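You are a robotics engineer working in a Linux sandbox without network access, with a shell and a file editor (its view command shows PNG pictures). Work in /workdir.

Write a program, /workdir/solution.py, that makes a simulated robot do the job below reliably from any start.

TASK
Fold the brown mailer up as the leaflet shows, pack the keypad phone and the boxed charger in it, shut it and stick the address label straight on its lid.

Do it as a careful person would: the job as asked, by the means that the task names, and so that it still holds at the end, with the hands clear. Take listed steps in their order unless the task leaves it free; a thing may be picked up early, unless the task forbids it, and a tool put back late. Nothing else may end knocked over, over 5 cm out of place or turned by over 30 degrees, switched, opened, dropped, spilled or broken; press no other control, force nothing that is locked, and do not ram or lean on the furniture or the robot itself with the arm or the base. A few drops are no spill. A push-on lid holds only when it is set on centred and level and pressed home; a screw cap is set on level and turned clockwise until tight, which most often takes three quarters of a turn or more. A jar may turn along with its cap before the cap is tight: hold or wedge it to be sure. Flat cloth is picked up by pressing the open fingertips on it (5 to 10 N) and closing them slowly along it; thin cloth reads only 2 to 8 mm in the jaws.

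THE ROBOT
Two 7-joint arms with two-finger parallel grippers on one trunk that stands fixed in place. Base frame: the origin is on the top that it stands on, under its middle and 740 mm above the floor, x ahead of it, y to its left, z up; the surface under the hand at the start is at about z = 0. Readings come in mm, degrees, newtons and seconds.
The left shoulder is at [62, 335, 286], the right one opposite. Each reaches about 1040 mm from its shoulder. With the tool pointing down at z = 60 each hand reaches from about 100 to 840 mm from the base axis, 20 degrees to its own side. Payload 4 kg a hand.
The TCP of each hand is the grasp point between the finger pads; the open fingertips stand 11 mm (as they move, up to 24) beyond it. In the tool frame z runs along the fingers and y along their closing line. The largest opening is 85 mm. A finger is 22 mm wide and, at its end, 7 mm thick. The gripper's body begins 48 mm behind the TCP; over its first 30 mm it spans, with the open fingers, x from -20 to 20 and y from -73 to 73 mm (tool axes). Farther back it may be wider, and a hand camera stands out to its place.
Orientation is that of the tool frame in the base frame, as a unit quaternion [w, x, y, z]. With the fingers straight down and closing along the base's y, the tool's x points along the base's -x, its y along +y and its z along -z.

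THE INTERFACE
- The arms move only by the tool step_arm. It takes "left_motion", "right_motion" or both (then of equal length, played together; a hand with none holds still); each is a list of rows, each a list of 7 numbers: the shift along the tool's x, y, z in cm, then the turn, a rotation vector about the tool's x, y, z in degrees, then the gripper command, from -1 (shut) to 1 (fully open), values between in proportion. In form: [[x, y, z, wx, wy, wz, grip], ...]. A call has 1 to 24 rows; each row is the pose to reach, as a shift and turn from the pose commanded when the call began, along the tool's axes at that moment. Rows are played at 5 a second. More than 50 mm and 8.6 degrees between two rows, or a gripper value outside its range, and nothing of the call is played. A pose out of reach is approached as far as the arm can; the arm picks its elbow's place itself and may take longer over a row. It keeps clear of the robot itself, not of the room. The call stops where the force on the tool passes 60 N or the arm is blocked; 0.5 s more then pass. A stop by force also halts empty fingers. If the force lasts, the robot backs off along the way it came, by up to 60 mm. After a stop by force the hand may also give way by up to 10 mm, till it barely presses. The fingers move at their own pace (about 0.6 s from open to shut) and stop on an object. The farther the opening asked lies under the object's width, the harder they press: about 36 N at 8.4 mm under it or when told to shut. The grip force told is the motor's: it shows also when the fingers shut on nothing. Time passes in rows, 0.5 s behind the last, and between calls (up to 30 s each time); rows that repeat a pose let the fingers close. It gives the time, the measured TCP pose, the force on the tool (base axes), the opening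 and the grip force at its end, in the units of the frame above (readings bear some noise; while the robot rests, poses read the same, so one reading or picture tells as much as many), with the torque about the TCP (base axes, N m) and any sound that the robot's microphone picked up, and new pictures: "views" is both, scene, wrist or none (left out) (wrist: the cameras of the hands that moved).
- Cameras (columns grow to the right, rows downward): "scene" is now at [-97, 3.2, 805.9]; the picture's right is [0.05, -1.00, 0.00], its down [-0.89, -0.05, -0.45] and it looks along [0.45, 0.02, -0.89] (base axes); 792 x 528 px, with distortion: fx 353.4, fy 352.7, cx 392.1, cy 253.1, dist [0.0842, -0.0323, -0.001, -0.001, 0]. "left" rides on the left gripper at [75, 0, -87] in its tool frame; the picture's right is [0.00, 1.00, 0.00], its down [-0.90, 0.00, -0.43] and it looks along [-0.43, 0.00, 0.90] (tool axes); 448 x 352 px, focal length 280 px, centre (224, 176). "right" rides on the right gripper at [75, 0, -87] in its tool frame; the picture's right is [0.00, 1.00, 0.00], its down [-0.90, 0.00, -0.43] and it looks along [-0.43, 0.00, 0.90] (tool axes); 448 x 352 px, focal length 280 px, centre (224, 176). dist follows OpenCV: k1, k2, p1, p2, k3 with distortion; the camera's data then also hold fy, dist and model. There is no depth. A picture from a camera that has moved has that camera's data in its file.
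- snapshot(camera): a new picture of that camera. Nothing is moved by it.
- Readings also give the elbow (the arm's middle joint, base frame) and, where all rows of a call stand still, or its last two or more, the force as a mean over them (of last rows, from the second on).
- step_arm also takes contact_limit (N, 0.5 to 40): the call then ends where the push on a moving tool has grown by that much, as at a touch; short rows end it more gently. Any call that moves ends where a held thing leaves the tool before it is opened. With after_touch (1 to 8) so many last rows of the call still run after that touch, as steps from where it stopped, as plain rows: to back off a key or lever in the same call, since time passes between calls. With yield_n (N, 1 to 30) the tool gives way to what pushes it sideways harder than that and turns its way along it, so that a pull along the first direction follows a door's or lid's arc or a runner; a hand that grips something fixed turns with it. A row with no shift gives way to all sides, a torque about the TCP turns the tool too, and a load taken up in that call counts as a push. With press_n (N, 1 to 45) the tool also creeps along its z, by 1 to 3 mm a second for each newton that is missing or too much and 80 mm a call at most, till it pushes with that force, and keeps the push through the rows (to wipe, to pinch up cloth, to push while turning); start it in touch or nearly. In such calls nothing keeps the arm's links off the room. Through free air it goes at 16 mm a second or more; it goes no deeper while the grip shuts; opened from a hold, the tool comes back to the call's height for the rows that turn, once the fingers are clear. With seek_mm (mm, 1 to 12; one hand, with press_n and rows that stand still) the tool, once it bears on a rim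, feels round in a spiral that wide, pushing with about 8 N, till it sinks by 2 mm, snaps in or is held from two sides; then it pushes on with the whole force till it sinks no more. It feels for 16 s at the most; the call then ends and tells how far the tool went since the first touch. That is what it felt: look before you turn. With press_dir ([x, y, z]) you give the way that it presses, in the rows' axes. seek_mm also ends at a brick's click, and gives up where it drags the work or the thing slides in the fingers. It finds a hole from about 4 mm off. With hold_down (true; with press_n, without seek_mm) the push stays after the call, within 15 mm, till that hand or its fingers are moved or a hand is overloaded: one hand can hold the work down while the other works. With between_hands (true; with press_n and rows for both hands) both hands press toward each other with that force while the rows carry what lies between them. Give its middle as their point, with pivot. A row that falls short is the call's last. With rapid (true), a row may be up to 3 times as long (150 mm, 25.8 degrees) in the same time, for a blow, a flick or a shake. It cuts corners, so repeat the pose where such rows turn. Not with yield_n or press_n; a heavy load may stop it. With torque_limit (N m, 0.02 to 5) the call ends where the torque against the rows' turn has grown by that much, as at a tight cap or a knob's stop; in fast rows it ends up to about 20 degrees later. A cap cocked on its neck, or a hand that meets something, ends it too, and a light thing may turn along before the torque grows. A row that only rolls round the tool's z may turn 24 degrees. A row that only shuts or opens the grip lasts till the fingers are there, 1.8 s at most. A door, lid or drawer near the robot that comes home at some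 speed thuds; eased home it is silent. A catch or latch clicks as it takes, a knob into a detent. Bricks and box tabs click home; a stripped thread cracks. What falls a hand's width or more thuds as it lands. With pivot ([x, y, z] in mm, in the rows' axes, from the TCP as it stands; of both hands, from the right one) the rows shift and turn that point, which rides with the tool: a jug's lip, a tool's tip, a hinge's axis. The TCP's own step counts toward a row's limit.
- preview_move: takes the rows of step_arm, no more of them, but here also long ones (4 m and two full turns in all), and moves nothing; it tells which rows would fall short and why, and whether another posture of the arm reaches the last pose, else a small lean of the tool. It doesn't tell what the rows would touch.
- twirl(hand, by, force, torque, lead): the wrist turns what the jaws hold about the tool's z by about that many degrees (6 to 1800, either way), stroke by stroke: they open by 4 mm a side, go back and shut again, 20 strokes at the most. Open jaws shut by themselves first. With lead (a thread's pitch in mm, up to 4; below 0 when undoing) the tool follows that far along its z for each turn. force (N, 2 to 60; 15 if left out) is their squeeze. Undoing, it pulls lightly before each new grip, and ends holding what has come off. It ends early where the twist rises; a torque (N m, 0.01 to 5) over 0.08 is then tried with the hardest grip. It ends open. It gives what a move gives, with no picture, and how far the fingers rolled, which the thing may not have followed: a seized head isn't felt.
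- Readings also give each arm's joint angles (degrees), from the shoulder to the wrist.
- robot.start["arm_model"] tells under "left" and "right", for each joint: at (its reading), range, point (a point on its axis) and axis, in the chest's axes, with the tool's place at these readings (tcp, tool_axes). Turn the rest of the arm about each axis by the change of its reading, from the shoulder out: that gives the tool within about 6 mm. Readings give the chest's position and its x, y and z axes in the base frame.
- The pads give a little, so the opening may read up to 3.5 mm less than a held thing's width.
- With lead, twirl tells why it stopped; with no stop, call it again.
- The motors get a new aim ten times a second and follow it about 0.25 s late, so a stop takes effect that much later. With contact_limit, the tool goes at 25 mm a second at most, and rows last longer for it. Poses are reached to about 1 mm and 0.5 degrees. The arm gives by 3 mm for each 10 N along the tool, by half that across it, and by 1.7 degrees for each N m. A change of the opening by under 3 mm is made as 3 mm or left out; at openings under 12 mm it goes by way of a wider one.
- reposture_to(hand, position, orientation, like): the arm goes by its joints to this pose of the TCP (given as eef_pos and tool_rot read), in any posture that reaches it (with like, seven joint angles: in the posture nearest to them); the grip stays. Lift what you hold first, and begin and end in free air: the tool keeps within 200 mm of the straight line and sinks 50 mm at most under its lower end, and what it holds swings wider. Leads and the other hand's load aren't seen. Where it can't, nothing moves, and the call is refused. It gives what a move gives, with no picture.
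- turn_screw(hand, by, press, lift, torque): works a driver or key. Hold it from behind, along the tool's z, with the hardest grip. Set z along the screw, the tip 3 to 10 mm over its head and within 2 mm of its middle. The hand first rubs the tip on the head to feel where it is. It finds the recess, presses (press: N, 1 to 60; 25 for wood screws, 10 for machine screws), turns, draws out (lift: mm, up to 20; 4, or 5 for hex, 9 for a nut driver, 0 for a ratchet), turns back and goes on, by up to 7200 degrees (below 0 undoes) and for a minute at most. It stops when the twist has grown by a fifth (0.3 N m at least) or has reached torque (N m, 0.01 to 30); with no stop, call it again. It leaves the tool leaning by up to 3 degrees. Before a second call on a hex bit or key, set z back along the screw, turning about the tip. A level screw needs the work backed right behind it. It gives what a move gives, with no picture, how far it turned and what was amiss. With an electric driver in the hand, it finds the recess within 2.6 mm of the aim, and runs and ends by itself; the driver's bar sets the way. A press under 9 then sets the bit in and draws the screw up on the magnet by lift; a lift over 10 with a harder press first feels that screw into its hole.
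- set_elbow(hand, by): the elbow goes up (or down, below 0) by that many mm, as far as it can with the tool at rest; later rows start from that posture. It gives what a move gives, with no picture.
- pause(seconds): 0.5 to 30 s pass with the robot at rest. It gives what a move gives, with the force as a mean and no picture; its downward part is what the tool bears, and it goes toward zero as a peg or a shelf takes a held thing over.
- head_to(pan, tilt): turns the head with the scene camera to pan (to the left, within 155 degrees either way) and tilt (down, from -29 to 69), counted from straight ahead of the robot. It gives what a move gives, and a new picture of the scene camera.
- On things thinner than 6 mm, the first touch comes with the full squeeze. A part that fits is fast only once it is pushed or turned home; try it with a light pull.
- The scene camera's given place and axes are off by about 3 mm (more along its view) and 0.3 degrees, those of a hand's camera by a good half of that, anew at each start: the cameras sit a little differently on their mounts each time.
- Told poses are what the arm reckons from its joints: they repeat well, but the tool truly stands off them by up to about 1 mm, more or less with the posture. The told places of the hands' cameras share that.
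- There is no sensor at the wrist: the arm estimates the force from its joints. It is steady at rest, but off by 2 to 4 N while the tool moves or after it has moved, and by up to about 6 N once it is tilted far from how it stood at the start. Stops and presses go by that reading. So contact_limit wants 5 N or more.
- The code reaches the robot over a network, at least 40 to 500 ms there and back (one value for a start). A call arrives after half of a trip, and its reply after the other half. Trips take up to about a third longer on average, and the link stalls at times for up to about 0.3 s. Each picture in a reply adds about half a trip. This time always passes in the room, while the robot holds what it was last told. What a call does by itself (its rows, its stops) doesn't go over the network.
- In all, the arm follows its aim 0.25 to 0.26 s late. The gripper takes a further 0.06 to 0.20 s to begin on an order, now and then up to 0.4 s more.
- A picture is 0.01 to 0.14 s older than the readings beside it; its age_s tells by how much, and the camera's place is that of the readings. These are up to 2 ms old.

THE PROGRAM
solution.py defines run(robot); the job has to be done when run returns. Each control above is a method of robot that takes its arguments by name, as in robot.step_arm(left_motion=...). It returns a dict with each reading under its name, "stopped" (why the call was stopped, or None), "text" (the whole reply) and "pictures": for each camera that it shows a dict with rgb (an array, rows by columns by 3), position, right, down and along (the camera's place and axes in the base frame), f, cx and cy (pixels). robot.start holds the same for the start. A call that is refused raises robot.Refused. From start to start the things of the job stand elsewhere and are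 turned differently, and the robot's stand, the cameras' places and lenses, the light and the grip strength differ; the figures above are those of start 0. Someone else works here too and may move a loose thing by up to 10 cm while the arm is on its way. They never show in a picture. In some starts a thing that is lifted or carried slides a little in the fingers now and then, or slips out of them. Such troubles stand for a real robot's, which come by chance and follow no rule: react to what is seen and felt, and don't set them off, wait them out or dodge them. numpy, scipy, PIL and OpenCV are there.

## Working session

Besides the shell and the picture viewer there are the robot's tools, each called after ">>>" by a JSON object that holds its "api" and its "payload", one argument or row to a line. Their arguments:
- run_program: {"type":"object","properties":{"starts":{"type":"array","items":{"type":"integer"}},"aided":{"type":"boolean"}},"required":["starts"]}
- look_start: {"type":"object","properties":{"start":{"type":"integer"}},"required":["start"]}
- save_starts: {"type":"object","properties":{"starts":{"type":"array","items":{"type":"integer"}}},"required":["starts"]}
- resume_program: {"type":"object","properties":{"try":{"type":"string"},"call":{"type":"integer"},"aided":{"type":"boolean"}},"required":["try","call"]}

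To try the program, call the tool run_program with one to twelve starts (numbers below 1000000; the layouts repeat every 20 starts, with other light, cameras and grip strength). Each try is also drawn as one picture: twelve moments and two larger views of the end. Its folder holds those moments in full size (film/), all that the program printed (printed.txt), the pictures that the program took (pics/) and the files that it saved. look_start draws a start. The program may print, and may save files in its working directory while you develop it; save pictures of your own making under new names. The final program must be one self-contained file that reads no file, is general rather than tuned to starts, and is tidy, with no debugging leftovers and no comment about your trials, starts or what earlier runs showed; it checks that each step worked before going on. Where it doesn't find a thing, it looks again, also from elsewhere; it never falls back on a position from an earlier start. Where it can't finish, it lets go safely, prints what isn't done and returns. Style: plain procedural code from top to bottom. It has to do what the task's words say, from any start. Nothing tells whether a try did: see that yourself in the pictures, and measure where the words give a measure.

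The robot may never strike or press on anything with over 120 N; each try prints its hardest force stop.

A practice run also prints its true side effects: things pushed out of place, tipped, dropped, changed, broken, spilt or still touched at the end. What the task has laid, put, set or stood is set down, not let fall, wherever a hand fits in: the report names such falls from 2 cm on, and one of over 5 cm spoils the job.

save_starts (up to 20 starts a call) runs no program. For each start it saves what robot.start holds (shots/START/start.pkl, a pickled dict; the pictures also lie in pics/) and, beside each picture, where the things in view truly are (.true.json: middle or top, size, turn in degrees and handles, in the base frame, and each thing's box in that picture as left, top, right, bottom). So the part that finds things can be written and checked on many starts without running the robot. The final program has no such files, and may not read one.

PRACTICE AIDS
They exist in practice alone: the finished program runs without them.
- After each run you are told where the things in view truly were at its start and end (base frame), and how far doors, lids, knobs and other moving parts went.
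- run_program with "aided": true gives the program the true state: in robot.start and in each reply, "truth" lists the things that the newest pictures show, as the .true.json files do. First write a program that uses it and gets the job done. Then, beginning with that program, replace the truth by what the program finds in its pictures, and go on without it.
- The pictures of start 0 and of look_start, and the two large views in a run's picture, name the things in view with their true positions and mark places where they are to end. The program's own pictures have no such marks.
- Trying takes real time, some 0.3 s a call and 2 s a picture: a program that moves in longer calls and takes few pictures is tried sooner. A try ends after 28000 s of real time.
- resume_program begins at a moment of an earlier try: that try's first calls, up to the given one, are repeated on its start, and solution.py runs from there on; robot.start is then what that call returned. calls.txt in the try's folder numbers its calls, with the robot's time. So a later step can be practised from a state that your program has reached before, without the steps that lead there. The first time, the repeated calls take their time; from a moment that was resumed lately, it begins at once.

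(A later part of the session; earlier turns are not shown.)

>>> {"api": "run_program", "payload": {
  "starts": [200,201,202,203,204,206,207,209,210,212,216,217],
  "aided": true
}}

```text
start 200: the program ran to its end; ended at 1023 s after 576 calls; force stops 0; side effects: none; picture: runs/062_start200/film.png
truly, at the start (base frame, mm): brown mailer middle [214.0, 145.0, 2.0], turned -125.0 degrees; keypad phone middle [553.0, 226.0, 8.0], turned -118.0 degrees; brown mailer inside top [218.0, 143.0, 3.0], turned -125.0 degrees; boxed charger middle [470.0, 371.0, 12.0], turned -157.0 degrees; address label middle [132.0, -198.0, 75.0], turned -117.0 degrees; brown mailer lid middle [352.0, 47.0, 2.0], turned to -0.0 degrees (shut 90.0, open 0.0); brown mailer tuck flap middle [418.0, 0.0, 2.0], turned to -0.0 degrees (shut 90.0, open 0.0); brown mailer right lid wing middle [289.0, -43.0, 2.0], turned to 0.0 degrees (shut 90.0, open 0.0); brown mailer back wall middle [284.0, 95.0, 2.0], turned to -0.0 degrees (shut 90.0, open 0.0); brown mailer left lid wing middle [417.0, 136.0, 2.0], turned to 0.0 degrees (shut 90.0, open 0.0); brown mailer right back ear middle [214.0, -1.0, 2.0], turned to 0.0 degrees (shut 90.0, open 0.0); brown mailer left back ear middle [352.0, 193.0, 2.0], turned to 0.0 degrees (shut 90.0, open 0.0); brown mailer left inner wall middle [330.0, 307.0, 2.0], turned to 0.0 degrees (shut 90.0, open 0.0); brown mailer right outer wall middle [139.0, 39.0, 2.0], turned to -0.0 degrees (shut 90.0, open 0.0); brown mailer left outer wall middle [290.0, 251.0, 2.0], turned to -0.0 degrees (shut 90.0, open 0.0); brown mailer right wall top middle [119.0, 11.0, 2.0], turned to 0.0 degrees (shut 90.0, open 0.0)
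truly, at the end (base frame, mm): address label middle [367.0, 59.0, 64.0], turned -89.0 degrees; brown mailer right wall top middle [364.0, 145.0, 64.0], turned to 91.3 degrees (shut 90.0, open 0.0); brown mailer right lid wing middle [364.0, 135.0, 39.0], turned to 94.8 degrees (shut 90.0, open 0.0); brown mailer right outer wall middle [364.0, 149.0, 33.0], turned to 89.6 degrees (shut 90.0, open 0.0); brown mailer right inner wall middle [364.0, 141.0, 33.0], turned to 88.0 degrees (shut 90.0, open 0.0); brown mailer lid middle [366.0, 50.0, 62.0], turned to 91.1 degrees (shut 90.0, open 0.0); brown mailer left wall top middle [368.0, -45.0, 65.0], turned to 85.3 degrees (shut 90.0, open 0.0); brown mailer left outer wall middle [368.0, -48.0, 33.0], turned to 89.6 degrees (shut 90.0, open 0.0); brown mailer left inner wall middle [368.0, -41.0, 34.0], turned to 94.0 degrees (shut 90.0, open 0.0); brown mailer tuck flap middle [418.0, 51.0, 32.0], turned to 88.5 degrees (shut 90.0, open 0.0); brown mailer front wall middle [421.0, 51.0, 33.0], turned to 89.2 degrees (shut 90.0, open 0.0); brown mailer left lid wing middle [367.0, -35.0, 39.0], turned to 95.1 degrees (shut 90.0, open 0.0); brown mailer back wall middle [313.0, 49.0, 33.0], turned to 91.2 degrees (shut 90.0, open 0.0); label feeder middle [165.0, -215.0, 38.0], turned -117.0 degrees; leaflet middle [747.0, 123.0, 133.0], turned -135.0 degrees
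truly, parts that move: brown mailer lid turns from 90 (shut) to 0 (open) degrees: -0 at the start, -52.7 to 91.5 on the way, 91.1 at the end; brown mailer tuck flap turns from 90 (shut) to 0 (open) degrees: -0 at the start, -0 to 140.6 on the way, 88.5 at the end; brown mailer right lid wing turns from 90 (shut) to 0 (open) degrees: 0 at the start, 0 to 166.5 on the way, 94.8 at the end; brown mailer back wall turns from 90 (shut) to 0 (open) degrees: -0 at the start, -0 to 153.1 on the way, 91.2 at the end; brown mailer left lid wing turns from 90 (shut) to 0 (open) degrees: 0 at the start, 0 to 164.2 on the way, 95.1 at the end; brown mailer right back ear turns from 90 (shut) to 0 (open) degrees: 0 at the start, -47.5 to 160.7 on the way, 89.5 at the end; brown mailer left back ear turns from 90 (shut) to 0 (open) degrees: 0 at the start, -22.7 to 158.9 on the way, 89.5 at the end; brown mailer left inner wall turns from 90 (shut) to 0 (open) degrees: 0 at the start, 0 to 108 on the way, 94 at the end
Done.

start 201: the program ran to its end; ended at 869 s after 508 calls; force stops 0; side effects: none; picture: runs/062_start201/film.png
truly, at the start (base frame, mm): brown mailer middle [349.0, 45.0, 2.0], turned 157.0 degrees; keypad phone middle [338.0, 489.0, 8.0], turned 8.0 degrees; brown mailer inside top [347.0, 42.0, 3.0], turned 157.0 degrees; boxed charger middle [409.0, 345.0, 12.0], turned 83.0 degrees; address label middle [433.0, -237.0, 75.0], turned -90.0 degrees; leaflet middle [641.0, 465.0, 133.0], turned -90.0 degrees; brown mailer left back ear middle [425.0, -79.0, 2.0], turned to 0.0 degrees (shut 90.0, open 0.0); brown mailer back wall middle [315.0, -33.0, 2.0], turned to -0.0 degrees (shut 90.0, open 0.0); brown mailer left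 lid wing middle [384.0, -154.0, 2.0], turned to 0.0 degrees (shut 90.0, open 0.0); brown mailer lid middle [282.0, -110.0, 2.0], turned to -0.0 degrees (shut 90.0, open 0.0); brown mailer left outer wall middle [469.0, -6.0, 2.0], turned to -0.0 degrees (shut 90.0, open 0.0); brown mailer left wall top middle [501.0, -19.0, 2.0], turned to 0.0 degrees (shut 90.0, open 0.0); label feeder middle [470.0, -237.0, 38.0], turned -90.0 degrees; brown mailer left inner wall middle [532.0, -33.0, 2.0], turned to 0.0 degrees (shut 90.0, open 0.0); brown mailer tuck flap middle [251.0, -184.0, 2.0], turned to -0.0 degrees (shut 90.0, open 0.0); brown mailer left front ear middle [491.0, 76.0, 2.0], turned to -0.0 degrees (shut 90.0, open 0.0)
truly, at the end (base frame, mm): address label middle [359.0, 29.0, 64.0], turned -100.0 degrees; brown mailer right wall top middle [371.0, 112.0, 65.0], turned to 88.8 degrees (shut 90.0, open 0.0); label feeder middle [470.0, -237.0, 38.0], turned -90.0 degrees; brown mailer left wall top middle [337.0, -75.0, 65.0], turned to 84.6 degrees (shut 90.0, open 0.0); brown mailer right outer wall middle [372.0, 115.0, 33.0], turned to 89.6 degrees (shut 90.0, open 0.0); brown mailer right inner wall middle [371.0, 108.0, 34.0], turned to 90.5 degrees (shut 90.0, open 0.0); brown mailer left outer wall middle [337.0, -79.0, 33.0], turned to 89.6 degrees (shut 90.0, open 0.0); brown mailer left lid wing middle [338.0, -66.0, 39.0], turned to 94.0 degrees (shut 90.0, open 0.0); brown mailer left inner wall middle [338.0, -72.0, 34.0], turned to 94.7 degrees (shut 90.0, open 0.0); brown mailer lid middle [354.0, 18.0, 62.0], turned to 91.2 degrees (shut 90.0, open 0.0); brown mailer back wall middle [302.0, 28.0, 33.0], turned to 91.2 degrees (shut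 90.0, open 0.0); brown mailer front wall middle [408.0, 9.0, 33.0], turned to 89.2 degrees (shut 90.0, open 0.0); leaflet middle [641.0, 465.0, 133.0], turned -90.0 degrees
truly, parts that move: brown mailer left back ear turns from 90 (shut) to 0 (open) degrees: 0 at the start, -22 to 157.8 on the way, 89.5 at the end; brown mailer back wall turns from 90 (shut) to 0 (open) degrees: -0 at the start, -0.1 to 153 on the way, 91.2 at the end; brown mailer left lid wing turns from 90 (shut) to 0 (open) degrees: 0 at the start, 0 to 163.2 on the way, 94 at the end; brown mailer lid turns from 90 (shut) to 0 (open) degrees: -0 at the start, -52.7 to 91.5 on the way, 91.2 at the end; brown mailer left outer wall turns from 90 (shut) to 0 (open) degrees: -0 at the start, -0 to 90.4 on the way, 89.6 at the end; brown mailer left wall top turns from 90 (shut) to 0 (open) degrees: 0 at the start, 0 to 89.4 on the way, 84.6 at the end; brown mailer left inner wall turns from 90 (shut) to 0 (open) degrees: 0 at the start, 0 to 107.6 on the way, 94.7 at the end; brown mailer tuck flap turns from 90 (shut) to 0 (open) degrees: -0 at the start, -0 to 141.8 on the way, 88.4 at the end
Done.

start 202: the program ran to its end; ended at 1145 s after 550 calls; force stops 0; side effects: none; picture: runs/062_start202/film.png
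truly, at the start (base frame, mm): brown mailer middle [334.0, 13.0, 2.0], turned -115.0 degrees; keypad phone middle [135.0, 207.0, 8.0], turned -126.0 degrees; brown mailer inside top [337.0, 11.0, 3.0], turned -115.0 degrees; boxed charger middle [273.0, 341.0, 12.0], turned 20.0 degrees; address label middle [438.0, -312.0, 75.0], turned -64.0 degrees; leaflet middle [613.0, 396.0, 133.0], turned -93.0 degrees; brown mailer left inner wall middle [416.0, 194.0, 2.0], turned to 0.0 degrees (shut 90.0, open 0.0); brown mailer left wall top middle [402.0, 163.0, 2.0], turned to 0.0 degrees (shut 90.0, open 0.0); brown mailer right lid wing middle [442.0, -158.0, 2.0], turned to 0.0 degrees (shut 90.0, open 0.0); label feeder middle [471.0, -295.0, 38.0], turned -64.0 degrees; brown mailer right back ear middle [361.0, -130.0, 2.0], turned to 0.0 degrees (shut 90.0, open 0.0); brown mailer left outer wall middle [388.0, 131.0, 2.0], turned to -0.0 degrees (shut 90.0, open 0.0); brown mailer lid middle [488.0, -57.0, 2.0], turned to -0.0 degrees (shut 90.0, open 0.0); brown mailer back wall middle [411.0, -23.0, 2.0], turned to -0.0 degrees (shut 90.0, open 0.0); brown mailer tuck flap middle [561.0, -91.0, 2.0], turned to -0.0 degrees (shut 90.0, open 0.0); brown mailer left back ear middle [459.0, 86.0, 2.0], turned to 0.0 degrees (shut 90.0, open 0.0)
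truly, at the end (base frame, mm): address label middle [357.0, 23.0, 64.0], turned 81.0 degrees; brown mailer right wall top middle [369.0, 109.0, 65.0], turned to 88.2 degrees (shut 90.0, open 0.0); brown mailer left wall top middle [339.0, -79.0, 65.0], turned to 85.5 degrees (shut 90.0, open 0.0); brown mailer right outer wall middle [370.0, 112.0, 33.0], turned to 89.6 degrees (shut 90.0, open 0.0); label feeder middle [471.0, -295.0, 38.0], turned -63.0 degrees; brown mailer right inner wall middle [369.0, 105.0, 34.0], turned to 91.1 degrees (shut 90.0, open 0.0); brown mailer left outer wall middle [338.0, -83.0, 33.0], turned to 89.6 degrees (shut 90.0, open 0.0); brown mailer left lid wing middle [339.0, -69.0, 39.0], turned to 95.3 degrees (shut 90.0, open 0.0); brown mailer left inner wall middle [340.0, -76.0, 34.0], turned to 93.8 degrees (shut 90.0, open 0.0); brown mailer lid middle [354.0, 15.0, 62.0], turned to 91.3 degrees (shut 90.0, open 0.0); brown mailer back wall middle [302.0, 23.0, 33.0], turned to 91.2 degrees (shut 90.0, open 0.0); brown mailer front wall middle [408.0, 6.0, 33.0], turned to 89.2 degrees (shut 90.0, open 0.0); leaflet middle [621.0, 402.0, 133.0], turned -92.0 degrees
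truly, parts that move: brown mailer left inner wall turns from 90 (shut) to 0 (open) degrees: 0 at the start, 0 to 110.2 on the way, 93.8 at the end; brown mailer left wall top turns from 90 (shut) to 0 (open) degrees: 0 at the start, 0 to 93.1 on the way, 85.5 at the end; brown mailer right lid wing turns from 90 (shut) to 0 (open) degrees: 0 at the start, -0.2 to 169.3 on the way, 98.9 at the end; brown mailer right back ear turns from 90 (shut) to 0 (open) degrees: 0 at the start, -35.3 to 163.7 on the way, 89.5 at the end; brown mailer left outer wall turns from 90 (shut) to 0 (open) degrees: -0 at the start, -0 to 90.4 on the way, 89.6 at the end; brown mailer lid turns from 90 (shut) to 0 (open) degrees: -0 at the start, -52.9 to 91.4 on the way, 91.3 at the end; brown mailer back wall turns from 90 (shut) to 0 (open) degrees: -0 at the start, -0.1 to 150 on the way, 91.2 at the end; brown mailer tuck flap turns from 90 (shut) to 0 (open) degrees: -0 at the start, -0 to 140.8 on the way, 88.3 at the end
Done.

start 203: the program ran to its end; ended at 1123 s after 557 calls; force stops 0; side effects: none; picture: runs/062_start203/film.png
truly, at the start (base frame, mm): brown mailer middle [355.0, -53.0, 2.0], turned -69.0 degrees; keypad phone middle [299.0, 298.0, 8.0], turned -37.0 degrees; brown mailer inside top [359.0, -52.0, 3.0], turned -69.0 degrees; boxed charger middle [102.0, 131.0, 12.0], turned -97.0 degrees; address label middle [252.0, -378.0, 75.0], turned -67.0 degrees; brown mailer right inner wall middle [427.0, -239.0, 2.0], turned to 0.0 degrees (shut 90.0, open 0.0); brown mailer right wall top middle [415.0, -207.0, 2.0], turned to 0.0 degrees (shut 90.0, open 0.0); brown mailer right back ear middle [476.0, -134.0, 2.0],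 turned to 0.0 degrees (shut 90.0, open 0.0); brown mailer right outer wall middle [402.0, -174.0, 2.0], turned to -0.0 degrees (shut 90.0, open 0.0); brown mailer left lid wing middle [474.0, 111.0, 2.0], turned to 0.0 degrees (shut 90.0, open 0.0); brown mailer left back ear middle [391.0, 88.0, 2.0], turned to 0.0 degrees (shut 90.0, open 0.0); brown mailer right lid wing middle [553.0, -95.0, 2.0], turned to 0.0 degrees (shut 90.0, open 0.0); brown mailer right front ear middle [320.0, -194.0, 2.0], turned to -0.0 degrees (shut 90.0, open 0.0); brown mailer lid middle [513.0, 8.0, 2.0], turned to -0.0 degrees (shut 90.0, open 0.0); brown mailer back wall middle [435.0, -22.0, 2.0], turned to -0.0 degrees (shut 90.0, open 0.0); brown mailer left outer wall middle [308.0, 68.0, 2.0], turned to -0.0 degrees (shut 90.0, open 0.0)
truly, at the end (base frame, mm): brown mailer middle [381.0, -77.0, 2.0], turned 91.0 degrees; address label middle [254.0, -373.0, 76.0], turned -62.0 degrees; label feeder middle [288.0, -355.0, 38.0], turned -61.0 degrees; brown mailer left wall top middle [383.0, -172.0, 65.0], turned to 89.4 degrees (shut 90.0, open 0.0); brown mailer left outer wall middle [383.0, -175.0, 33.0], turned to 89.6 degrees (shut 90.0, open 0.0); brown mailer left inner wall middle [383.0, -168.0, 34.0], turned to 90.0 degrees (shut 90.0, open 0.0); leaflet middle [597.0, 358.0, 133.0], turned -89.0 degrees; white lead middle [233.0, -723.0, 2.0]; brown mailer back wall middle [328.0, -78.0, 33.0], turned to 91.2 degrees (shut 90.0, open 0.0); brown mailer lid middle [381.0, -77.0, 63.0], turned to 90.7 degrees (shut 90.0, open 0.0); brown mailer right wall top middle [379.0, 19.0, 65.0], turned to 86.4 degrees (shut 90.0, open 0.0); brown mailer right outer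 wall middle [379.0, 22.0, 33.0], turned to 89.6 degrees (shut 90.0, open 0.0); brown mailer right inner wall middle [379.0, 15.0, 34.0], turned to 92.9 degrees (shut 90.0, open 0.0); brown mailer front wall middle [436.0, -76.0, 33.0], turned to 89.2 degrees (shut 90.0, open 0.0); loan phone middle [509.0, -738.0, 68.0], turned -90.0 degrees
truly, parts that move: brown mailer right inner wall turns from 90 (shut) to 0 (open) degrees: 0 at the start, 0 to 109 on the way, 92.9 at the end; brown mailer right wall top turns from 90 (shut) to 0 (open) degrees: 0 at the start, -0.8 to 92.4 on the way, 86.4 at the end; brown mailer right back ear turns from 90 (shut) to 0 (open) degrees: 0 at the start, -51 to 164.2 on the way, 89.5 at the end; brown mailer right outer wall turns from 90 (shut) to 0 (open) degrees: -0 at the start, -0 to 90.5 on the way, 89.6 at the end; brown mailer left lid wing turns from 90 (shut) to 0 (open) degrees: 0 at the start, 0 to 162.9 on the way, 95.1 at the end; brown mailer left back ear turns from 90 (shut) to 0 (open) degrees: 0 at the start, -51 to 159.2 on the way, 89.5 at the end; brown mailer right lid wing turns from 90 (shut) to 0 (open) degrees: 0 at the start, -0.6 to 168.4 on the way, 97.8 at the end; brown mailer right front ear turns from 90 (shut) to 0 (open) degrees: -0 at the start, -1.9 to 160.6 on the way, 89.5 at the end
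Trying again: stopped (left hand): the held thing left the tool; the commanded pose is now the measured one
Trying again: the lid stands ajar
Trying again: the mailer is not where it was
Trying again: the mailer is not where it was
Stopped: the mailer is not where it was. Not done: laying the label, pressing the label, clearing the hands.

start 204: the program ran to its end; ended at 1106 s after 586 calls; force stops 0; side effects: none; picture: runs/062_start204/film.png
truly, at the start (base frame, mm): brown mailer middle [258.0, 10.0, 2.0], turned -80.0 degrees; keypad phone middle [281.0, 338.0, 8.0], turned 35.0 degrees; brown mailer inside top [262.0, 11.0, 3.0], turned -80.0 degrees; boxed charger middle [425.0, 373.0, 12.0], turned 54.0 degrees; address label middle [351.0, -319.0, 75.0], turned -78.0 degrees; brown mailer right lid wing middle [443.0, -71.0, 2.0], turned to 0.0 degrees (shut 90.0, open 0.0); brown mailer right back ear middle [360.0, -93.0, 2.0], turned to 0.0 degrees (shut 90.0, open 0.0); brown mailer lid middle [425.0, 38.0, 2.0], turned to -0.0 degrees (shut 90.0, open 0.0); brown mailer tuck flap middle [504.0, 51.0, 2.0], turned to -0.0 degrees (shut 90.0, open 0.0); brown mailer back wall middle [342.0, 24.0, 2.0], turned to -0.0 degrees (shut 90.0, open 0.0); brown mailer right outer wall middle [279.0, -118.0, 2.0], turned to -0.0 degrees (shut 90.0, open 0.0); brown mailer right wall top middle [285.0, -153.0, 2.0], turned to 0.0 degrees (shut 90.0, open 0.0); label feeder middle [387.0, -311.0, 38.0], turned -78.0 degrees; brown mailer right inner wall middle [291.0, -186.0, 2.0], turned to 0.0 degrees (shut 90.0, open 0.0); brown mailer left lid wing middle [407.0, 147.0, 2.0], turned to 0.0 degrees (shut 90.0, open 0.0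); brown mailer left back ear middle [321.0, 141.0, 2.0], turned to 0.0 degrees (shut 90.0, open 0.0)
truly, at the end (base frame, mm): brown mailer middle [404.0, 29.0, 2.0], turned 90.0 degrees; keypad phone middle [376.0, 25.0, 11.0], turned -88.0 degrees; brown mailer inside top [400.0, 29.0, 3.0], turned 90.0 degrees; boxed charger middle [378.0, 433.0, 12.0], turned -115.0 degrees; address label middle [351.0, -319.0, 75.0], turned -78.0 degrees; brown mailer left lid wing middle [347.0, -56.0, 122.0], turned to 94.9 degrees (shut 90.0, open 0.0); label feeder middle [387.0, -311.0, 38.0], turned -78.0 degrees; brown mailer left wall top middle [404.0, -66.0, 65.0], turned to 87.7 degrees (shut 90.0, open 0.0); brown mailer tuck flap middle [327.0, 29.0, 174.0], turned to 82.6 degrees (shut 90.0, open 0.0); leaflet middle [641.0, 415.0, 133.0], turned -90.0 degrees; brown mailer left outer wall middle [404.0, -70.0, 33.0], turned to 89.6 degrees (shut 90.0, open 0.0); brown mailer lid middle [326.0, 29.0, 112.0], turned to -24.7 degrees (shut 90.0, open 0.0); brown mailer right lid wing middle [347.0, 112.0, 122.0], turned to 99.6 degrees (shut 90.0, open 0.0); brown mailer right wall top middle [403.0, 124.0, 65.0], turned to 90.2 degrees (shut 90.0, open 0.0); brown mailer back wall middle [349.0, 29.0, 33.0], turned to 89.2 degrees (shut 90.0, open 0.0); brown mailer right outer wall middle [403.0, 127.0, 33.0], turned to 89.6 degrees (shut 90.0, open 0.0)
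truly, parts that move: brown mailer right lid wing turns from 90 (shut) to 0 (open) degrees: 0 at the start, -0.7 to 171.3 on the way, 99.6 at the end; brown mailer right back ear turns from 90 (shut) to 0 (open) degrees: 0 at the start, -48.5 to 162.4 on the way, 89.5 at the end; brown mailer lid turns from 90 (shut) to 0 (open) degrees: -0 at the start, -52.9 to 9.8 on the way, -24.7 at the end; brown mailer tuck flap turns from 90 (shut) to 0 (open) degrees: -0 at the start, -0 to 140.2 on the way, 82.6 at the end; brown mailer back wall turns from 90 (shut) to 0 (open) degrees: -0 at the start, -0 to 153.4 on the way, 89.2 at the end; brown mailer right outer wall turns from 90 (shut) to 0 (open) degrees: -0 at the start, -0 to 90.5 on the way, 89.6 at the end; brown mailer right wall top turns from 90 (shut) to 0 (open) degrees: 0 at the start, -0.8 to 94.5 on the way, 90.2 at the end; brown mailer right inner wall turns from 90 (shut) to 0 (open) degrees: 0 at the start, 0 to 109.5 on the way, 89.1 at the end
Trying again: the fingers did not close on the charger
Trying again: the charger met something on its way down
Trying again: stopped in row 1 (left hand): the held thing left the tool; the commanded pose is now the measured one
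Stopped: the charger met something on its way down. Not done: packing the charger, shutting the lid, laying the label, pressing the label, clearing the hands.

start 206: the program ran to its end; ended at 440 s after 208 calls; force stops 0; side effects: none; picture: runs/062_start206/film.png
truly, at the start (base frame, mm): brown mailer middle [347.0, -177.0, 2.0], turned -128.0 degrees; keypad phone middle [174.0, 26.0, 8.0], turned 175.0 degrees; brown mailer inside top [351.0, -180.0, 3.0], turned -128.0 degrees; boxed charger middle [369.0, 63.0, 12.0], turned -30.0 degrees; address label middle [191.0, -515.0, 75.0], turned -89.0 degrees; brown mailer left front ear middle [355.0, -32.0, 2.0], turned to -0.0 degrees (shut 90.0, open 0.0); brown mailer left outer wall middle [428.0, -76.0, 2.0], turned to -0.0 degrees (shut 90.0, open 0.0); brown mailer left wall top middle [450.0, -48.0, 2.0], turned to 0.0 degrees (shut 90.0, open 0.0); brown mailer left inner wall middle [471.0, -21.0, 2.0], turned to 0.0 degrees (shut 90.0, open 0.0); brown mailer front wall middle [281.0, -124.0, 2.0], turned to 0.0 degrees (shut 90.0, open 0.0); brown mailer left back ear middle [487.0, -137.0, 2.0], turned to 0.0 degrees (shut 90.0, open 0.0); brown mailer back wall middle [415.0, -231.0, 2.0], turned to -0.0 degrees (shut 90.0, open 0.0); label feeder middle [228.0, -515.0, 38.0], turned -89.0 degrees; brown mailer left lid wing middle [549.0, -197.0, 2.0], turned to 0.0 degrees (shut 90.0, open 0.0); brown mailer right front ear middle [208.0, -218.0, 2.0], turned to -0.0 degrees (shut 90.0, open 0.0); brown mailer right outer wall middle [267.0, -279.0, 2.0], turned to -0.0 degrees (shut 90.0, open 0.0)
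truly, at the end (base frame, mm): brown mailer middle [428.0, -305.0, 2.0], turned 0.0 degrees; keypad phone middle [412.0, 360.0, 8.0], turned -180.0 degrees; brown mailer inside top [428.0, -301.0, 3.0], turned 0.0 degrees; boxed charger middle [379.0, 62.0, 12.0], turned -30.0 degrees; address label middle [191.0, -515.0, 75.0], turned -89.0 degrees; brown mailer tuck flap middle [428.0, -121.0, 116.0], turned to 83.8 degrees (shut 90.0, open 0.0); brown mailer left lid wing middle [318.0, -153.0, 63.0], turned to 0.1 degrees (shut 90.0, open 0.0); brown mailer lid middle [428.0, -153.0, 62.0], turned to 0.8 degrees (shut 90.0, open 0.0); brown mailer back wall middle [428.0, -224.0, 18.0], turned to 31.5 degrees (shut 90.0, open 0.0); brown mailer left back ear middle [309.0, -225.0, 17.0], turned to 0.3 degrees (shut 90.0, open 0.0); brown mailer right lid wing middle [538.0, -153.0, 63.0], turned to 0.4 degrees (shut 90.0, open 0.0); brown mailer front wall middle [427.0, -365.0, 32.0], turned to 78.4 degrees (shut 90.0, open 0.0); brown mailer left front ear middle [309.0, -365.0, 31.0], turned to -0.7 degrees (shut 90.0, open 0.0); brown mailer left outer wall middle [298.0, -305.0, 2.0], turned to 0.0 degrees (shut 90.0, open 0.0); brown mailer left wall top middle [263.0, -305.0, 2.0], turned to 0.0 degrees (shut 90.0, open 0.0); leaflet middle [624.0, 198.0, 133.0], turned -94.0 degrees
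truly, parts that move: brown mailer left front ear turns from 90 (shut) to 0 (open) degrees: -0 at the start, -9.8 to 0.3 on the way, -0.7 at the end; brown mailer left outer wall turns from 90 (shut) to 0 (open) degrees: -0 at the start, -0 to 0.1 on the way, 0 at the end; brown mailer left wall top turns from 90 (shut) to 0 (open) degrees: 0 at the start, 0 to 0 on the way, 0 at the end; brown mailer left inner wall turns from 90 (shut) to 0 (open) degrees: 0 at the start, 0 to 0 on the way, 0 at the end; brown mailer front wall turns from 90 (shut) to 0 (open) degrees: 0 at the start, 0 to 139.7 on the way, 78.4 at the end; brown mailer left back ear turns from 90 (shut) to 0 (open) degrees: 0 at the start, 0 to 0.3 on the way, 0.3 at the end; brown mailer back wall turns from 90 (shut) to 0 (open) degrees: -0 at the start, -0.2 to 66.1 on the way, 31.5 at the end; brown mailer left lid wing turns from 90 (shut) to 0 (open) degrees: 0 at the start, 0 to 0.1 on the way, 0.1 at the end
Trying again: stopped in row 2 (left hand): the held thing left the tool; the commanded pose is now the measured one
Trying again: the charger met something on its way down
Stopped: the charger met something on its way down. Not done: folding the back wall, folding one side, folding the other side, placing the mailer, packing the phone, packing the charger, shutting the lid, laying the label, pressing the label, clearing the hands.

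start 207: the program ran to its end; ended at 880 s after 527 calls; force stops 0; side effects: none; picture: runs/062_start207/film.png
truly, at the start (base frame, mm): brown mailer middle [287.0, 155.0, 2.0], turned 9.0 degrees; keypad phone middle [501.0, 317.0, 8.0], turned 97.0 degrees; brown mailer inside top [286.0, 159.0, 3.0], turned 9.0 degrees; boxed charger middle [543.0, 492.0, 12.0], turned 147.0 degrees; address label middle [158.0, -158.0, 75.0], turned -157.0 degrees; brown mailer right front ear middle [417.0, 90.0, 2.0], turned to -0.0 degrees (shut 90.0, open 0.0); brown mailer front wall middle [300.0, 70.0, 2.0], turned to 0.0 degrees (shut 90.0, open 0.0); brown mailer right outer wall middle [415.0, 175.0, 2.0], turned to -0.0 degrees (shut 90.0, open 0.0); brown mailer right wall top middle [450.0, 180.0, 2.0], turned to 0.0 degrees (shut 90.0, open 0.0); brown mailer left front ear middle [183.0, 53.0, 2.0], turned to -0.0 degrees (shut 90.0, open 0.0); brown mailer right inner wall middle [484.0, 186.0, 2.0], turned to 0.0 degrees (shut 90.0, open 0.0); brown mailer right lid wing middle [370.0, 339.0, 2.0], turned to 0.0 degrees (shut 90.0, open 0.0); brown mailer right back ear middle [391.0, 256.0, 2.0], turned to 0.0 degrees (shut 90.0, open 0.0); brown mailer left outer wall middle [159.0, 134.0, 2.0], turned to -0.0 degrees (shut 90.0, open 0.0); label feeder middle [173.0, -192.0, 38.0], turned -157.0 degrees; brown mailer back wall middle [274.0, 239.0, 2.0], turned to -0.0 degrees (shut 90.0, open 0.0)
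truly, at the end (base frame, mm): brown mailer middle [444.0, 81.0, 2.0], turned 79.0 degrees; address label middle [445.0, 86.0, 65.0], turned -101.0 degrees; brown mailer right wall top middle [462.0, 174.0, 65.0], turned to 90.5 degrees (shut 90.0, open 0.0); brown mailer right lid wing middle [459.0, 164.0, 40.0], turned to 95.6 degrees (shut 90.0, open 0.0); brown mailer right outer wall middle [463.0, 178.0, 33.0], turned to 89.6 degrees (shut 90.0, open 0.0); brown mailer right inner wall middle [461.0, 171.0, 34.0], turned to 88.8 degrees (shut 90.0, open 0.0); brown mailer lid middle [444.0, 81.0, 63.0], turned to 90.3 degrees (shut 90.0, open 0.0); brown mailer back wall middle [392.0, 91.0, 33.0], turned to 91.2 degrees (shut 90.0, open 0.0); brown mailer left wall top middle [426.0, -12.0, 65.0], turned to 87.8 degrees (shut 90.0, open 0.0); label feeder middle [173.0, -192.0, 38.0], turned -157.0 degrees; brown mailer tuck flap middle [494.0, 71.0, 34.0], turned to 89.3 degrees (shut 90.0, open 0.0); brown mailer front wall middle [497.0, 71.0, 33.0], turned to 89.1 degrees (shut 90.0, open 0.0); brown mailer left outer wall middle [425.0, -16.0, 33.0], turned to 89.6 degrees (shut 90.0, open 0.0); brown mailer left inner wall middle [426.0, -9.0, 34.0], turned to 91.5 degrees (shut 90.0, open 0.0); brown mailer left lid wing middle [427.0, -2.0, 40.0], turned to 95.5 degrees (shut 90.0, open 0.0)
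truly, parts that move: brown mailer right front ear turns from 90 (shut) to 0 (open) degrees: -0 at the start, -5.1 to 162.1 on the way, 89.5 at the end; brown mailer front wall turns from 90 (shut) to 0 (open) degrees: 0 at the start, 0 to 137.4 on the way, 89.1 at the end; brown mailer right outer wall turns from 90 (shut) to 0 (open) degrees: -0 at the start, -0 to 90.5 on the way, 89.6 at the end; brown mailer right wall top turns from 90 (shut) to 0 (open) degrees: 0 at the start, -0.7 to 93.9 on the way, 90.5 at the end; brown mailer left front ear turns from 90 (shut) to 0 (open) degrees: -0 at the start, -5.1 to 161.6 on the way, 89.5 at the end; brown mailer right inner wall turns from 90 (shut) to 0 (open) degrees: 0 at the start, 0 to 109.7 on the way, 88.8 at the end; brown mailer right lid wing turns from 90 (shut) to 0 (open) degrees: 0 at the start, -0.5 to 165.2 on the way, 95.6 at the end; brown mailer right back ear turns from 90 (shut) to 0 (open) degrees: 0 at the start, -45.4 to 159.5 on the way, 89.5 at the end
Done.

start 209: the program ran to its end; ended at 1035 s after 594 calls; force stops 0; side effects: none; picture: runs/062_start209/film.png
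truly, at the start (base frame, mm): brown mailer middle [289.0, -53.0, 2.0], turned 6.0 degrees; keypad phone middle [301.0, 284.0, 8.0], turned -151.0 degrees; brown mailer inside top [288.0, -49.0, 3.0], turned 6.0 degrees; boxed charger middle [430.0, 212.0, 12.0], turned 46.0 degrees; address label middle [436.0, -305.0, 75.0], turned -102.0 degrees; brown mailer right lid wing middle [381.0, 127.0, 2.0], turned to 0.0 degrees (shut 90.0, open 0.0); brown mailer right back ear middle [398.0, 43.0, 2.0], turned to 0.0 degrees (shut 90.0, open 0.0); leaflet middle [620.0, 261.0, 133.0], turned -91.0 degrees; brown mailer lid middle [271.0, 115.0, 2.0], turned to -0.0 degrees (shut 90.0, open 0.0); brown mailer tuck flap middle [263.0, 195.0, 2.0], turned to -0.0 degrees (shut 90.0, open 0.0); brown mailer right wall top middle [453.0, -36.0, 2.0], turned to 0.0 degrees (shut 90.0, open 0.0); brown mailer right inner wall middle [487.0, -33.0, 2.0], turned to 0.0 degrees (shut 90.0, open 0.0); brown mailer right outer wall middle [418.0, -40.0, 2.0], turned to -0.0 degrees (shut 90.0, open 0.0); brown mailer back wall middle [280.0, 32.0, 2.0], turned to -0.0 degrees (shut 90.0, open 0.0); label feeder middle [472.0, -313.0, 38.0], turned -102.0 degrees; brown mailer right front ear middle [415.0, -125.0, 2.0], turned to -0.0 degrees (shut 90.0, open 0.0)
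truly, at the end (base frame, mm): address label middle [393.0, 9.0, 64.0], turned -90.0 degrees; brown mailer left wall top middle [393.0, -95.0, 65.0], turned to 85.0 degrees (shut 90.0, open 0.0); brown mailer right wall top middle [393.0, 95.0, 65.0], turned to 90.8 degrees (shut 90.0, open 0.0); brown mailer left outer wall middle [393.0, -98.0, 33.0], turned to 89.6 degrees (shut 90.0, open 0.0); brown mailer right outer wall middle [393.0, 99.0, 33.0], turned to 89.6 degrees (shut 90.0, open 0.0); brown mailer left lid wing middle [392.0, -85.0, 39.0], turned to 94.1 degrees (shut 90.0, open 0.0); label feeder middle [472.0, -313.0, 38.0], turned -102.0 degrees; brown mailer left inner wall middle [393.0, -91.0, 34.0], turned to 94.4 degrees (shut 90.0, open 0.0); brown mailer right inner wall middle [393.0, 91.0, 33.0], turned to 88.5 degrees (shut 90.0, open 0.0); brown mailer lid middle [393.0, 0.0, 62.0], turned to 91.1 degrees (shut 90.0, open 0.0); leaflet middle [622.0, 261.0, 133.0], turned -90.0 degrees; brown mailer back wall middle [339.0, 0.0, 33.0], turned to 91.2 degrees (shut 90.0, open 0.0); brown mailer front wall middle [447.0, 0.0, 33.0], turned to 89.2 degrees (shut 90.0, open 0.0)
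truly, parts that move: brown mailer right lid wing turns from 90 (shut) to 0 (open) degrees: 0 at the start, -1 to 172 on the way, 100 at the end; brown mailer right back ear turns from 90 (shut) to 0 (open) degrees: 0 at the start, -37.6 to 162.2 on the way, 89.6 at the end; brown mailer lid turns from 90 (shut) to 0 (open) degrees: -0 at the start, -51.7 to 91.5 on the way, 91.1 at the end; brown mailer tuck flap turns from 90 (shut) to 0 (open) degrees: -0 at the start, -0 to 140.5 on the way, 88.5 at the end; brown mailer right wall top turns from 90 (shut) to 0 (open) degrees: 0 at the start, -0.8 to 94 on the way, 90.8 at the end; brown mailer right inner wall turns from 90 (shut) to 0 (open) degrees: 0 at the start, 0 to 108.4 on the way, 88.5 at the end; brown mailer right outer wall turns from 90 (shut) to 0 (open) degrees: -0 at the start, -0 to 90.5 on the way, 89.6 at the end; brown mailer back wall turns from 90 (shut) to 0 (open) degrees: -0 at the start, -0.1 to 150.5 on the way, 91.2 at the end
Done.

start 210: the program ran to its end; ended at 947 s after 532 calls; force stops 0; side effects: none; picture: runs/062_start210/film.png
truly, at the start (base frame, mm): brown mailer middle [242.0, 54.0, 2.0], turned -56.0 degrees; keypad phone middle [284.0, 304.0, 8.0], turned 1.0 degrees; brown mailer inside top [245.0, 56.0, 3.0], turned -56.0 degrees; boxed charger middle [424.0, 341.0, 12.0], turned 26.0 degrees; address label middle [202.0, -310.0, 75.0], turned -57.0 degrees; leaflet middle [635.0, 405.0, 133.0], turned -91.0 degrees; brown mailer right back ear middle [378.0, 2.0, 2.0], turned to 0.0 degrees (shut 90.0, open 0.0); brown mailer right wall top middle [334.0, -83.0, 2.0], turned to 0.0 degrees (shut 90.0, open 0.0); brown mailer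 right outer wall middle [314.0, -54.0, 2.0], turned to -0.0 degrees (shut 90.0, open 0.0); brown mailer right inner wall middle [353.0, -111.0, 2.0], turned to 0.0 degrees (shut 90.0, open 0.0); brown mailer right lid wing middle [444.0, 57.0, 2.0], turned to 0.0 degrees (shut 90.0, open 0.0); brown mailer right front ear middle [238.0, -91.0, 2.0], turned to -0.0 degrees (shut 90.0, open 0.0); brown mailer back wall middle [313.0, 102.0, 2.0], turned to -0.0 degrees (shut 90.0, open 0.0); brown mailer lid middle [383.0, 149.0, 2.0], turned to -0.0 degrees (shut 90.0, open 0.0); brown mailer tuck flap middle [449.0, 193.0, 2.0], turned to -0.0 degrees (shut 90.0, open 0.0); brown mailer front wall middle [171.0, 7.0, 2.0], turned to 0.0 degrees (shut 90.0, open 0.0)
truly, at the end (base frame, mm): brown mailer middle [408.0, -1.0, 2.0], turned 90.0 degrees; address label middle [407.0, 8.0, 64.0], turned -90.0 degrees; brown mailer left wall top middle [409.0, -96.0, 65.0], turned to 87.0 degrees (shut 90.0, open 0.0); brown mailer right wall top middle [408.0, 94.0, 65.0], turned to 89.1 degrees (shut 90.0, open 0.0); brown mailer left outer wall middle [409.0, -100.0, 33.0], turned to 89.6 degrees (shut 90.0, open 0.0); brown mailer right outer wall middle [408.0, 97.0, 33.0], turned to 89.6 degrees (shut 90.0, open 0.0); brown mailer left lid wing middle [408.0, -86.0, 39.0], turned to 94.8 degrees (shut 90.0, open 0.0); brown mailer left inner wall middle [409.0, -93.0, 34.0], turned to 92.4 degrees (shut 90.0, open 0.0); brown mailer right lid wing middle [407.0, 82.0, 40.0], turned to 99.5 degrees (shut 90.0, open 0.0); brown mailer right inner wall middle [408.0, 90.0, 34.0], turned to 90.3 degrees (shut 90.0, open 0.0); label feeder middle [233.0, -290.0, 38.0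], turned -56.0 degrees; brown mailer lid middle [408.0, -1.0, 62.0], turned to 91.0 degrees (shut 90.0, open 0.0); brown mailer back wall middle [355.0, -2.0, 33.0], turned to 91.2 degrees (shut 90.0, open 0.0); brown mailer tuck flap middle [460.0, -1.0, 32.0], turned to 88.6 degrees (shut 90.0, open 0.0); brown mailer front wall middle [463.0, -1.0, 33.0], turned to 89.2 degrees (shut 90.0, open 0.0); leaflet middle [635.0, 405.0, 133.0], turned -91.0 degrees
truly, parts that move: brown mailer right back ear turns from 90 (shut) to 0 (open) degrees: 0 at the start, -27.8 to 163 on the way, 89.5 at the end; brown mailer right wall top turns from 90 (shut) to 0 (open) degrees: 0 at the start, -0.7 to 92.9 on the way, 89.1 at the end; brown mailer right outer wall turns from 90 (shut) to 0 (open) degrees: -0 at the start, -0 to 90.5 on the way, 89.6 at the end; brown mailer right inner wall turns from 90 (shut) to 0 (open) degrees: 0 at the start, 0 to 110 on the way, 90.3 at the end; brown mailer right lid wing turns from 90 (shut) to 0 (open) degrees: 0 at the start, -1 to 171.3 on the way, 99.5 at the end; brown mailer right front ear turns from 90 (shut) to 0 (open) degrees: -0 at the start, -8.1 to 162.1 on the way, 89.6 at the end; brown mailer back wall turns from 90 (shut) to 0 (open) degrees: -0 at the start, -0.1 to 148.2 on the way, 91.2 at the end; brown mailer lid turns from 90 (shut) to 0 (open) degrees: -0 at the start, -51.5 to 91.5 on the way, 91 at the end
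Done.

start 212: the program ran to its end; ended at 1012 s after 599 calls; force stops 0; side effects: none; picture: runs/062_start212/film.png
truly, at the start (base frame, mm): brown mailer middle [241.0, 40.0, 2.0], turned -173.0 degrees; keypad phone middle [362.0, 196.0, 8.0], turned 0.0 degrees; brown mailer inside top [241.0, 36.0, 3.0], turned -173.0 degrees; boxed charger middle [270.0, 282.0, 12.0], turned -172.0 degrees; address label middle [435.0, -404.0, 75.0], turned -99.0 degrees; brown mailer left lid wing middle [371.0, -114.0, 2.0], turned to 0.0 degrees (shut 90.0, open 0.0); brown mailer left back ear middle [369.0, -28.0, 2.0], turned to 0.0 degrees (shut 90.0, open 0.0); brown mailer left front ear middle [348.0, 139.0, 2.0], turned to -0.0 degrees (shut 90.0, open 0.0); brown mailer left inner wall middle [438.0, 65.0, 2.0], turned to 0.0 degrees (shut 90.0, open 0.0); brown mailer left wall top middle [404.0, 61.0, 2.0], turned to 0.0 degrees (shut 90.0, open 0.0); brown mailer left outer wall middle [370.0, 57.0, 2.0], turned to -0.0 degrees (shut 90.0, open 0.0); leaflet middle [645.0, 304.0, 133.0], turned -91.0 degrees; brown mailer lid middle [262.0, -128.0, 2.0], turned to -0.0 degrees (shut 90.0, open 0.0); brown mailer back wall middle [252.0, -45.0, 2.0], turned to -0.0 degrees (shut 90.0, open 0.0); brown mailer tuck flap middle [272.0, -207.0, 2.0], turned to -0.0 degrees (shut 90.0, open 0.0); brown mailer front wall middle [230.0, 125.0, 2.0], turned to 0.0 degrees (shut 90.0, open 0.0)
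truly, at the end (base frame, mm): address label middle [353.0, 18.0, 64.0], turned -98.0 degrees; brown mailer right wall top middle [366.0, 104.0, 65.0], turned to 90.7 degrees (shut 90.0, open 0.0); brown mailer left wall top middle [339.0, -85.0, 65.0], turned to 84.4 degrees (shut 90.0, open 0.0); brown mailer right outer wall middle [366.0, 107.0, 33.0], turned to 89.6 degrees (shut 90.0, open 0.0); brown mailer right lid wing middle [363.0, 92.0, 40.0], turned to 100.5 degrees (shut 90.0, open 0.0); brown mailer right inner wall middle [365.0, 100.0, 33.0], turned to 88.7 degrees (shut 90.0, open 0.0); brown mailer left outer wall middle [339.0, -88.0, 33.0], turned to 89.6 degrees (shut 90.0, open 0.0); brown mailer left lid wing middle [340.0, -75.0, 40.0], turned to 94.2 degrees (shut 90.0, open 0.0); brown mailer left inner wall middle [340.0, -81.0, 34.0], turned to 94.9 degrees (shut 90.0, open 0.0); brown mailer lid middle [352.0, 10.0, 63.0], turned to 90.7 degrees (shut 90.0, open 0.0); label feeder middle [472.0, -409.0, 38.0], turned -99.0 degrees; brown mailer back wall middle [300.0, 17.0, 33.0], turned to 91.2 degrees (shut 90.0, open 0.0); brown mailer tuck flap middle [403.0, 2.0, 33.0], turned to 88.9 degrees (shut 90.0, open 0.0); brown mailer front wall middle [406.0, 2.0, 33.0], turned to 89.2 degrees (shut 90.0, open 0.0); leaflet middle [645.0, 304.0, 133.0], turned -91.0 degrees
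truly, parts that move: brown mailer left lid wing turns from 90 (shut) to 0 (open) degrees: 0 at the start, 0 to 164.6 on the way, 94.2 at the end; brown mailer left back ear turns from 90 (shut) to 0 (open) degrees: 0 at the start, -43.6 to 151.7 on the way, 89.5 at the end; brown mailer left front ear turns from 90 (shut) to 0 (open) degrees: -0 at the start, -7.7 to 161 on the way, 89.5 at the end; brown mailer left inner wall turns from 90 (shut) to 0 (open) degrees: 0 at the start, 0 to 110.6 on the way, 94.9 at the end; brown mailer left wall top turns from 90 (shut) to 0 (open) degrees: 0 at the start, 0 to 91.9 on the way, 84.4 at the end; brown mailer left outer wall turns from 90 (shut) to 0 (open) degrees: -0 at the start, -0 to 90.4 on the way, 89.6 at the end; brown mailer lid turns from 90 (shut) to 0 (open) degrees: -0 at the start, -52.4 to 91.5 on the way, 90.7 at the end; brown mailer back wall turns from 90 (shut) to 0 (open) degrees: -0 at the start, -0.1 to 152.1 on the way, 91.2 at the end
Trying again: stopped in row 5 (left hand): the force on the tool changed by as much as was asked; the commanded pose now lies on the row's line, as far along as the tool got
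Done.

start 216: the program ran to its end; ended at 827 s after 458 calls; force stops 0; side effects: none; picture: runs/062_start216/film.png
truly, at the start (base frame, mm): brown mailer middle [400.0, 33.0, 2.0], turned -102.0 degrees; keypad phone middle [161.0, 197.0, 8.0], turned -154.0 degrees; brown mailer inside top [404.0, 32.0, 3.0], turned -102.0 degrees; boxed charger middle [180.0, 412.0, 12.0], turned -1.0 degrees; address label middle [179.0, -230.0, 75.0], turned -118.0 degrees; leaflet middle [639.0, 406.0, 133.0], turned -89.0 degrees; brown mailer right outer wall middle [372.0, -94.0, 2.0], turned to -0.0 degrees (shut 90.0, open 0.0); brown mailer front wall middle [317.0, 51.0, 2.0], turned to 0.0 degrees (shut 90.0, open 0.0); brown mailer right front ear middle [293.0, -65.0, 2.0], turned to -0.0 degrees (shut 90.0, open 0.0); brown mailer back wall middle [484.0, 15.0, 2.0], turned to -0.0 degrees (shut 90.0, open 0.0); brown mailer right wall top middle [365.0, -128.0, 2.0], turned to 0.0 degrees (shut 90.0, open 0.0); brown mailer right back ear middle [457.0, -101.0, 2.0], turned to 0.0 degrees (shut 90.0, open 0.0); brown mailer right inner wall middle [358.0, -162.0, 2.0], turned to 0.0 degrees (shut 90.0, open 0.0); brown mailer left outer wall middle [428.0, 160.0, 2.0], turned to -0.0 degrees (shut 90.0, open 0.0); brown mailer left front ear middle [343.0, 167.0, 2.0], turned to -0.0 degrees (shut 90.0, open 0.0); brown mailer lid middle [566.0, -3.0, 2.0], turned to -0.0 degrees (shut 90.0, open 0.0)
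truly, at the end (base frame, mm): brown mailer middle [392.0, 0.0, 2.0], turned 90.0 degrees; keypad phone middle [363.0, -1.0, 11.0], turned -90.0 degrees; brown mailer inside top [388.0, 0.0, 3.0], turned 90.0 degrees; boxed charger middle [180.0, 412.0, 12.0], turned -1.0 degrees; address label middle [179.0, -230.0, 75.0], turned -118.0 degrees; brown mailer left lid wing middle [336.0, -84.0, 122.0], turned to 95.4 degrees (shut 90.0, open 0.0); brown mailer left wall top middle [391.0, -95.0, 65.0], turned to 88.7 degrees (shut 90.0, open 0.0); brown mailer tuck flap middle [318.0, 1.0, 174.0], turned to 83.3 degrees (shut 90.0, open 0.0); brown mailer left outer wall middle [391.0, -98.0, 33.0], turned to 89.6 degrees (shut 90.0, open 0.0); label feeder middle [212.0, -248.0, 38.0], turned -118.0 degrees; brown mailer lid middle [315.0, 1.0, 112.0], turned to -23.8 degrees (shut 90.0, open 0.0); brown mailer back wall middle [337.0, 1.0, 33.0], turned to 89.4 degrees (shut 90.0, open 0.0); brown mailer front wall middle [446.0, 0.0, 33.0], turned to 90.0 degrees (shut 90.0, open 0.0); brown mailer right lid wing middle [337.0, 84.0, 122.0], turned to 99.7 degrees (shut 90.0, open 0.0); brown mailer right wall top middle [393.0, 96.0, 65.0], turned to 89.5 degrees (shut 90.0, open 0.0); brown mailer right outer wall middle [393.0, 99.0, 33.0], turned to 89.6 degrees (shut 90.0, open 0.0)
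truly, parts that move: brown mailer right outer wall turns from 90 (shut) to 0 (open) degrees: -0 at the start, -0 to 90.4 on the way, 89.6 at the end; brown mailer front wall turns from 90 (shut) to 0 (open) degrees: 0 at the start, 0 to 137.4 on the way, 90 at the end; brown mailer right front ear turns from 90 (shut) to 0 (open) degrees: -0 at the start, -5.2 to 160.2 on the way, 89.5 at the end; brown mailer back wall turns from 90 (shut) to 0 (open) degrees: -0 at the start, -0.1 to 152.1 on the way, 89.4 at the end; brown mailer right wall top turns from 90 (shut) to 0 (open) degrees: 0 at the start, -0.9 to 93.2 on the way, 89.5 at the end; brown mailer right back ear turns from 90 (shut) to 0 (open) degrees: 0 at the start, -43.9 to 167.8 on the way, 89.5 at the end; brown mailer right inner wall turns from 90 (shut) to 0 (open) degrees: 0 at the start, 0 to 107.9 on the way, 89.9 at the end; brown mailer left outer wall turns from 90 (shut) to 0 (open) degrees: -0 at the start, -0 to 90.4 on the way, 89.6 at the end
Trying again: it found no way there; nothing moved
Trying again: it found no way there; nothing moved
Stopped: it found no way there; nothing moved. Not done: packing the charger, shutting the lid, laying the label, pressing the label, clearing the hands.

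start 217: the program ran to its end; ended at 305 s after 187 calls; force stops 0; side effects: none; picture: runs/062_start217/film.png
truly, at the start (base frame, mm): brown mailer middle [397.0, -177.0, 2.0], turned -111.0 degrees; keypad phone middle [154.0, 209.0, 8.0], turned 18.0 degrees; brown mailer inside top [401.0, -178.0, 3.0], turned -111.0 degrees; boxed charger middle [118.0, -7.0, 12.0], turned 63.0 degrees; address label middle [352.0, -510.0, 75.0], turned -68.0 degrees; label feeder middle [386.0, -497.0, 38.0], turned -68.0 degrees; brown mailer left back ear middle [518.0, -96.0, 2.0], turned to 0.0 degrees (shut 90.0, open 0.0); brown mailer left wall top middle [457.0, -23.0, 2.0], turned to 0.0 degrees (shut 90.0, open 0.0); brown mailer left inner wall middle [469.0, 9.0, 2.0], turned to 0.0 degrees (shut 90.0, open 0.0); brown mailer left outer wall middle [444.0, -56.0, 2.0], turned to -0.0 degrees (shut 90.0, open 0.0); brown mailer left lid wing middle [595.0, -135.0, 2.0], turned to 0.0 degrees (shut 90.0, open 0.0); brown mailer right lid wing middle [515.0, -341.0, 2.0], turned to 0.0 degrees (shut 90.0, open 0.0); leaflet middle [607.0, 208.0, 133.0], turned -86.0 degrees; brown mailer right inner wall middle [325.0, -362.0, 2.0], turned to 0.0 degrees (shut 90.0, open 0.0); brown mailer right back ear middle [433.0, -318.0, 2.0], turned to 0.0 degrees (shut 90.0, open 0.0); brown mailer back wall middle [477.0, -208.0, 2.0], turned to -0.0 degrees (shut 90.0, open 0.0)
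truly, at the end (base frame, mm): brown mailer middle [398.0, -177.0, 2.0], turned -111.0 degrees; keypad phone middle [388.0, 361.0, 8.0], turned 0.0 degrees; brown mailer inside top [402.0, -178.0, 3.0], turned -111.0 degrees; boxed charger middle [121.0, -7.0, 12.0], turned 63.0 degrees; address label middle [352.0, -510.0, 75.0], turned -68.0 degrees; brown mailer front wall middle [343.0, -156.0, 32.0], turned to 80.5 degrees (shut 90.0, open 0.0); brown mailer right front ear middle [301.0, -267.0, 31.0], turned to -0.8 degrees (shut 90.0, open 0.0); brown mailer right outer wall middle [353.0, -299.0, 2.0], turned to 0.1 degrees (shut 90.0, open 0.0); brown mailer left front ear middle [384.0, -45.0, 31.0], turned to -0.8 degrees (shut 90.0, open 0.0); brown mailer back wall middle [479.0, -207.0, 2.0], turned to 0.0 degrees (shut 90.0, open 0.0); brown mailer right wall top middle [340.0, -331.0, 2.0], turned to -0.1 degrees (shut 90.0, open 0.0); brown mailer right back ear middle [435.0, -318.0, 2.0], turned to 0.0 degrees (shut 90.0, open 0.0); brown mailer right inner wall middle [328.0, -363.0, 2.0], turned to -0.0 degrees (shut 90.0, open 0.0); brown mailer left outer wall middle [444.0, -55.0, 2.0], turned to 0.1 degrees (shut 90.0, open 0.0); brown mailer lid middle [557.0, -236.0, 2.0], turned to -0.0 degrees (shut 90.0, open 0.0); brown mailer right lid wing middle [519.0, -340.0, 2.0], turned to -0.0 degrees (shut 90.0, open 0.0)
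truly, parts that move: brown mailer left back ear turns from 90 (shut) to 0 (open) degrees: 0 at the start, 0 to 0.1 on the way, 0.1 at the end; brown mailer left wall top turns from 90 (shut) to 0 (open) degrees: 0 at the start, -0.1 to 0 on the way, -0.1 at the end; brown mailer left inner wall turns from 90 (shut) to 0 (open) degrees: 0 at the start, 0 to 0 on the way, -0 at the end; brown mailer left outer wall turns from 90 (shut) to 0 (open) degrees: -0 at the start, -0 to 0.1 on the way, 0.1 at the end; brown mailer left lid wing turns from 90 (shut) to 0 (open) degrees: 0 at the start, 0 to 0 on the way, 0 at the end; brown mailer right lid wing turns from 90 (shut) to 0 (open) degrees: 0 at the start, 0 to 0 on the way, -0 at the end; brown mailer right inner wall turns from 90 (shut) to 0 (open) degrees: 0 at the start, 0 to 0 on the way, -0 at the end; brown mailer right back ear turns from 90 (shut) to 0 (open) degrees: 0 at the start, 0 to 0 on the way, 0 at the end
Trying again: the charger met something on its way down
Trying again: the charger met something on its way down
Stopped: the charger met something on its way down. Not done: raising the other end, raising the lid, folding the back wall, folding one side, folding the other side, placing the mailer, packing the phone, packing the charger, shutting the lid, laying the label, pressing the label, clearing the hands.
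```

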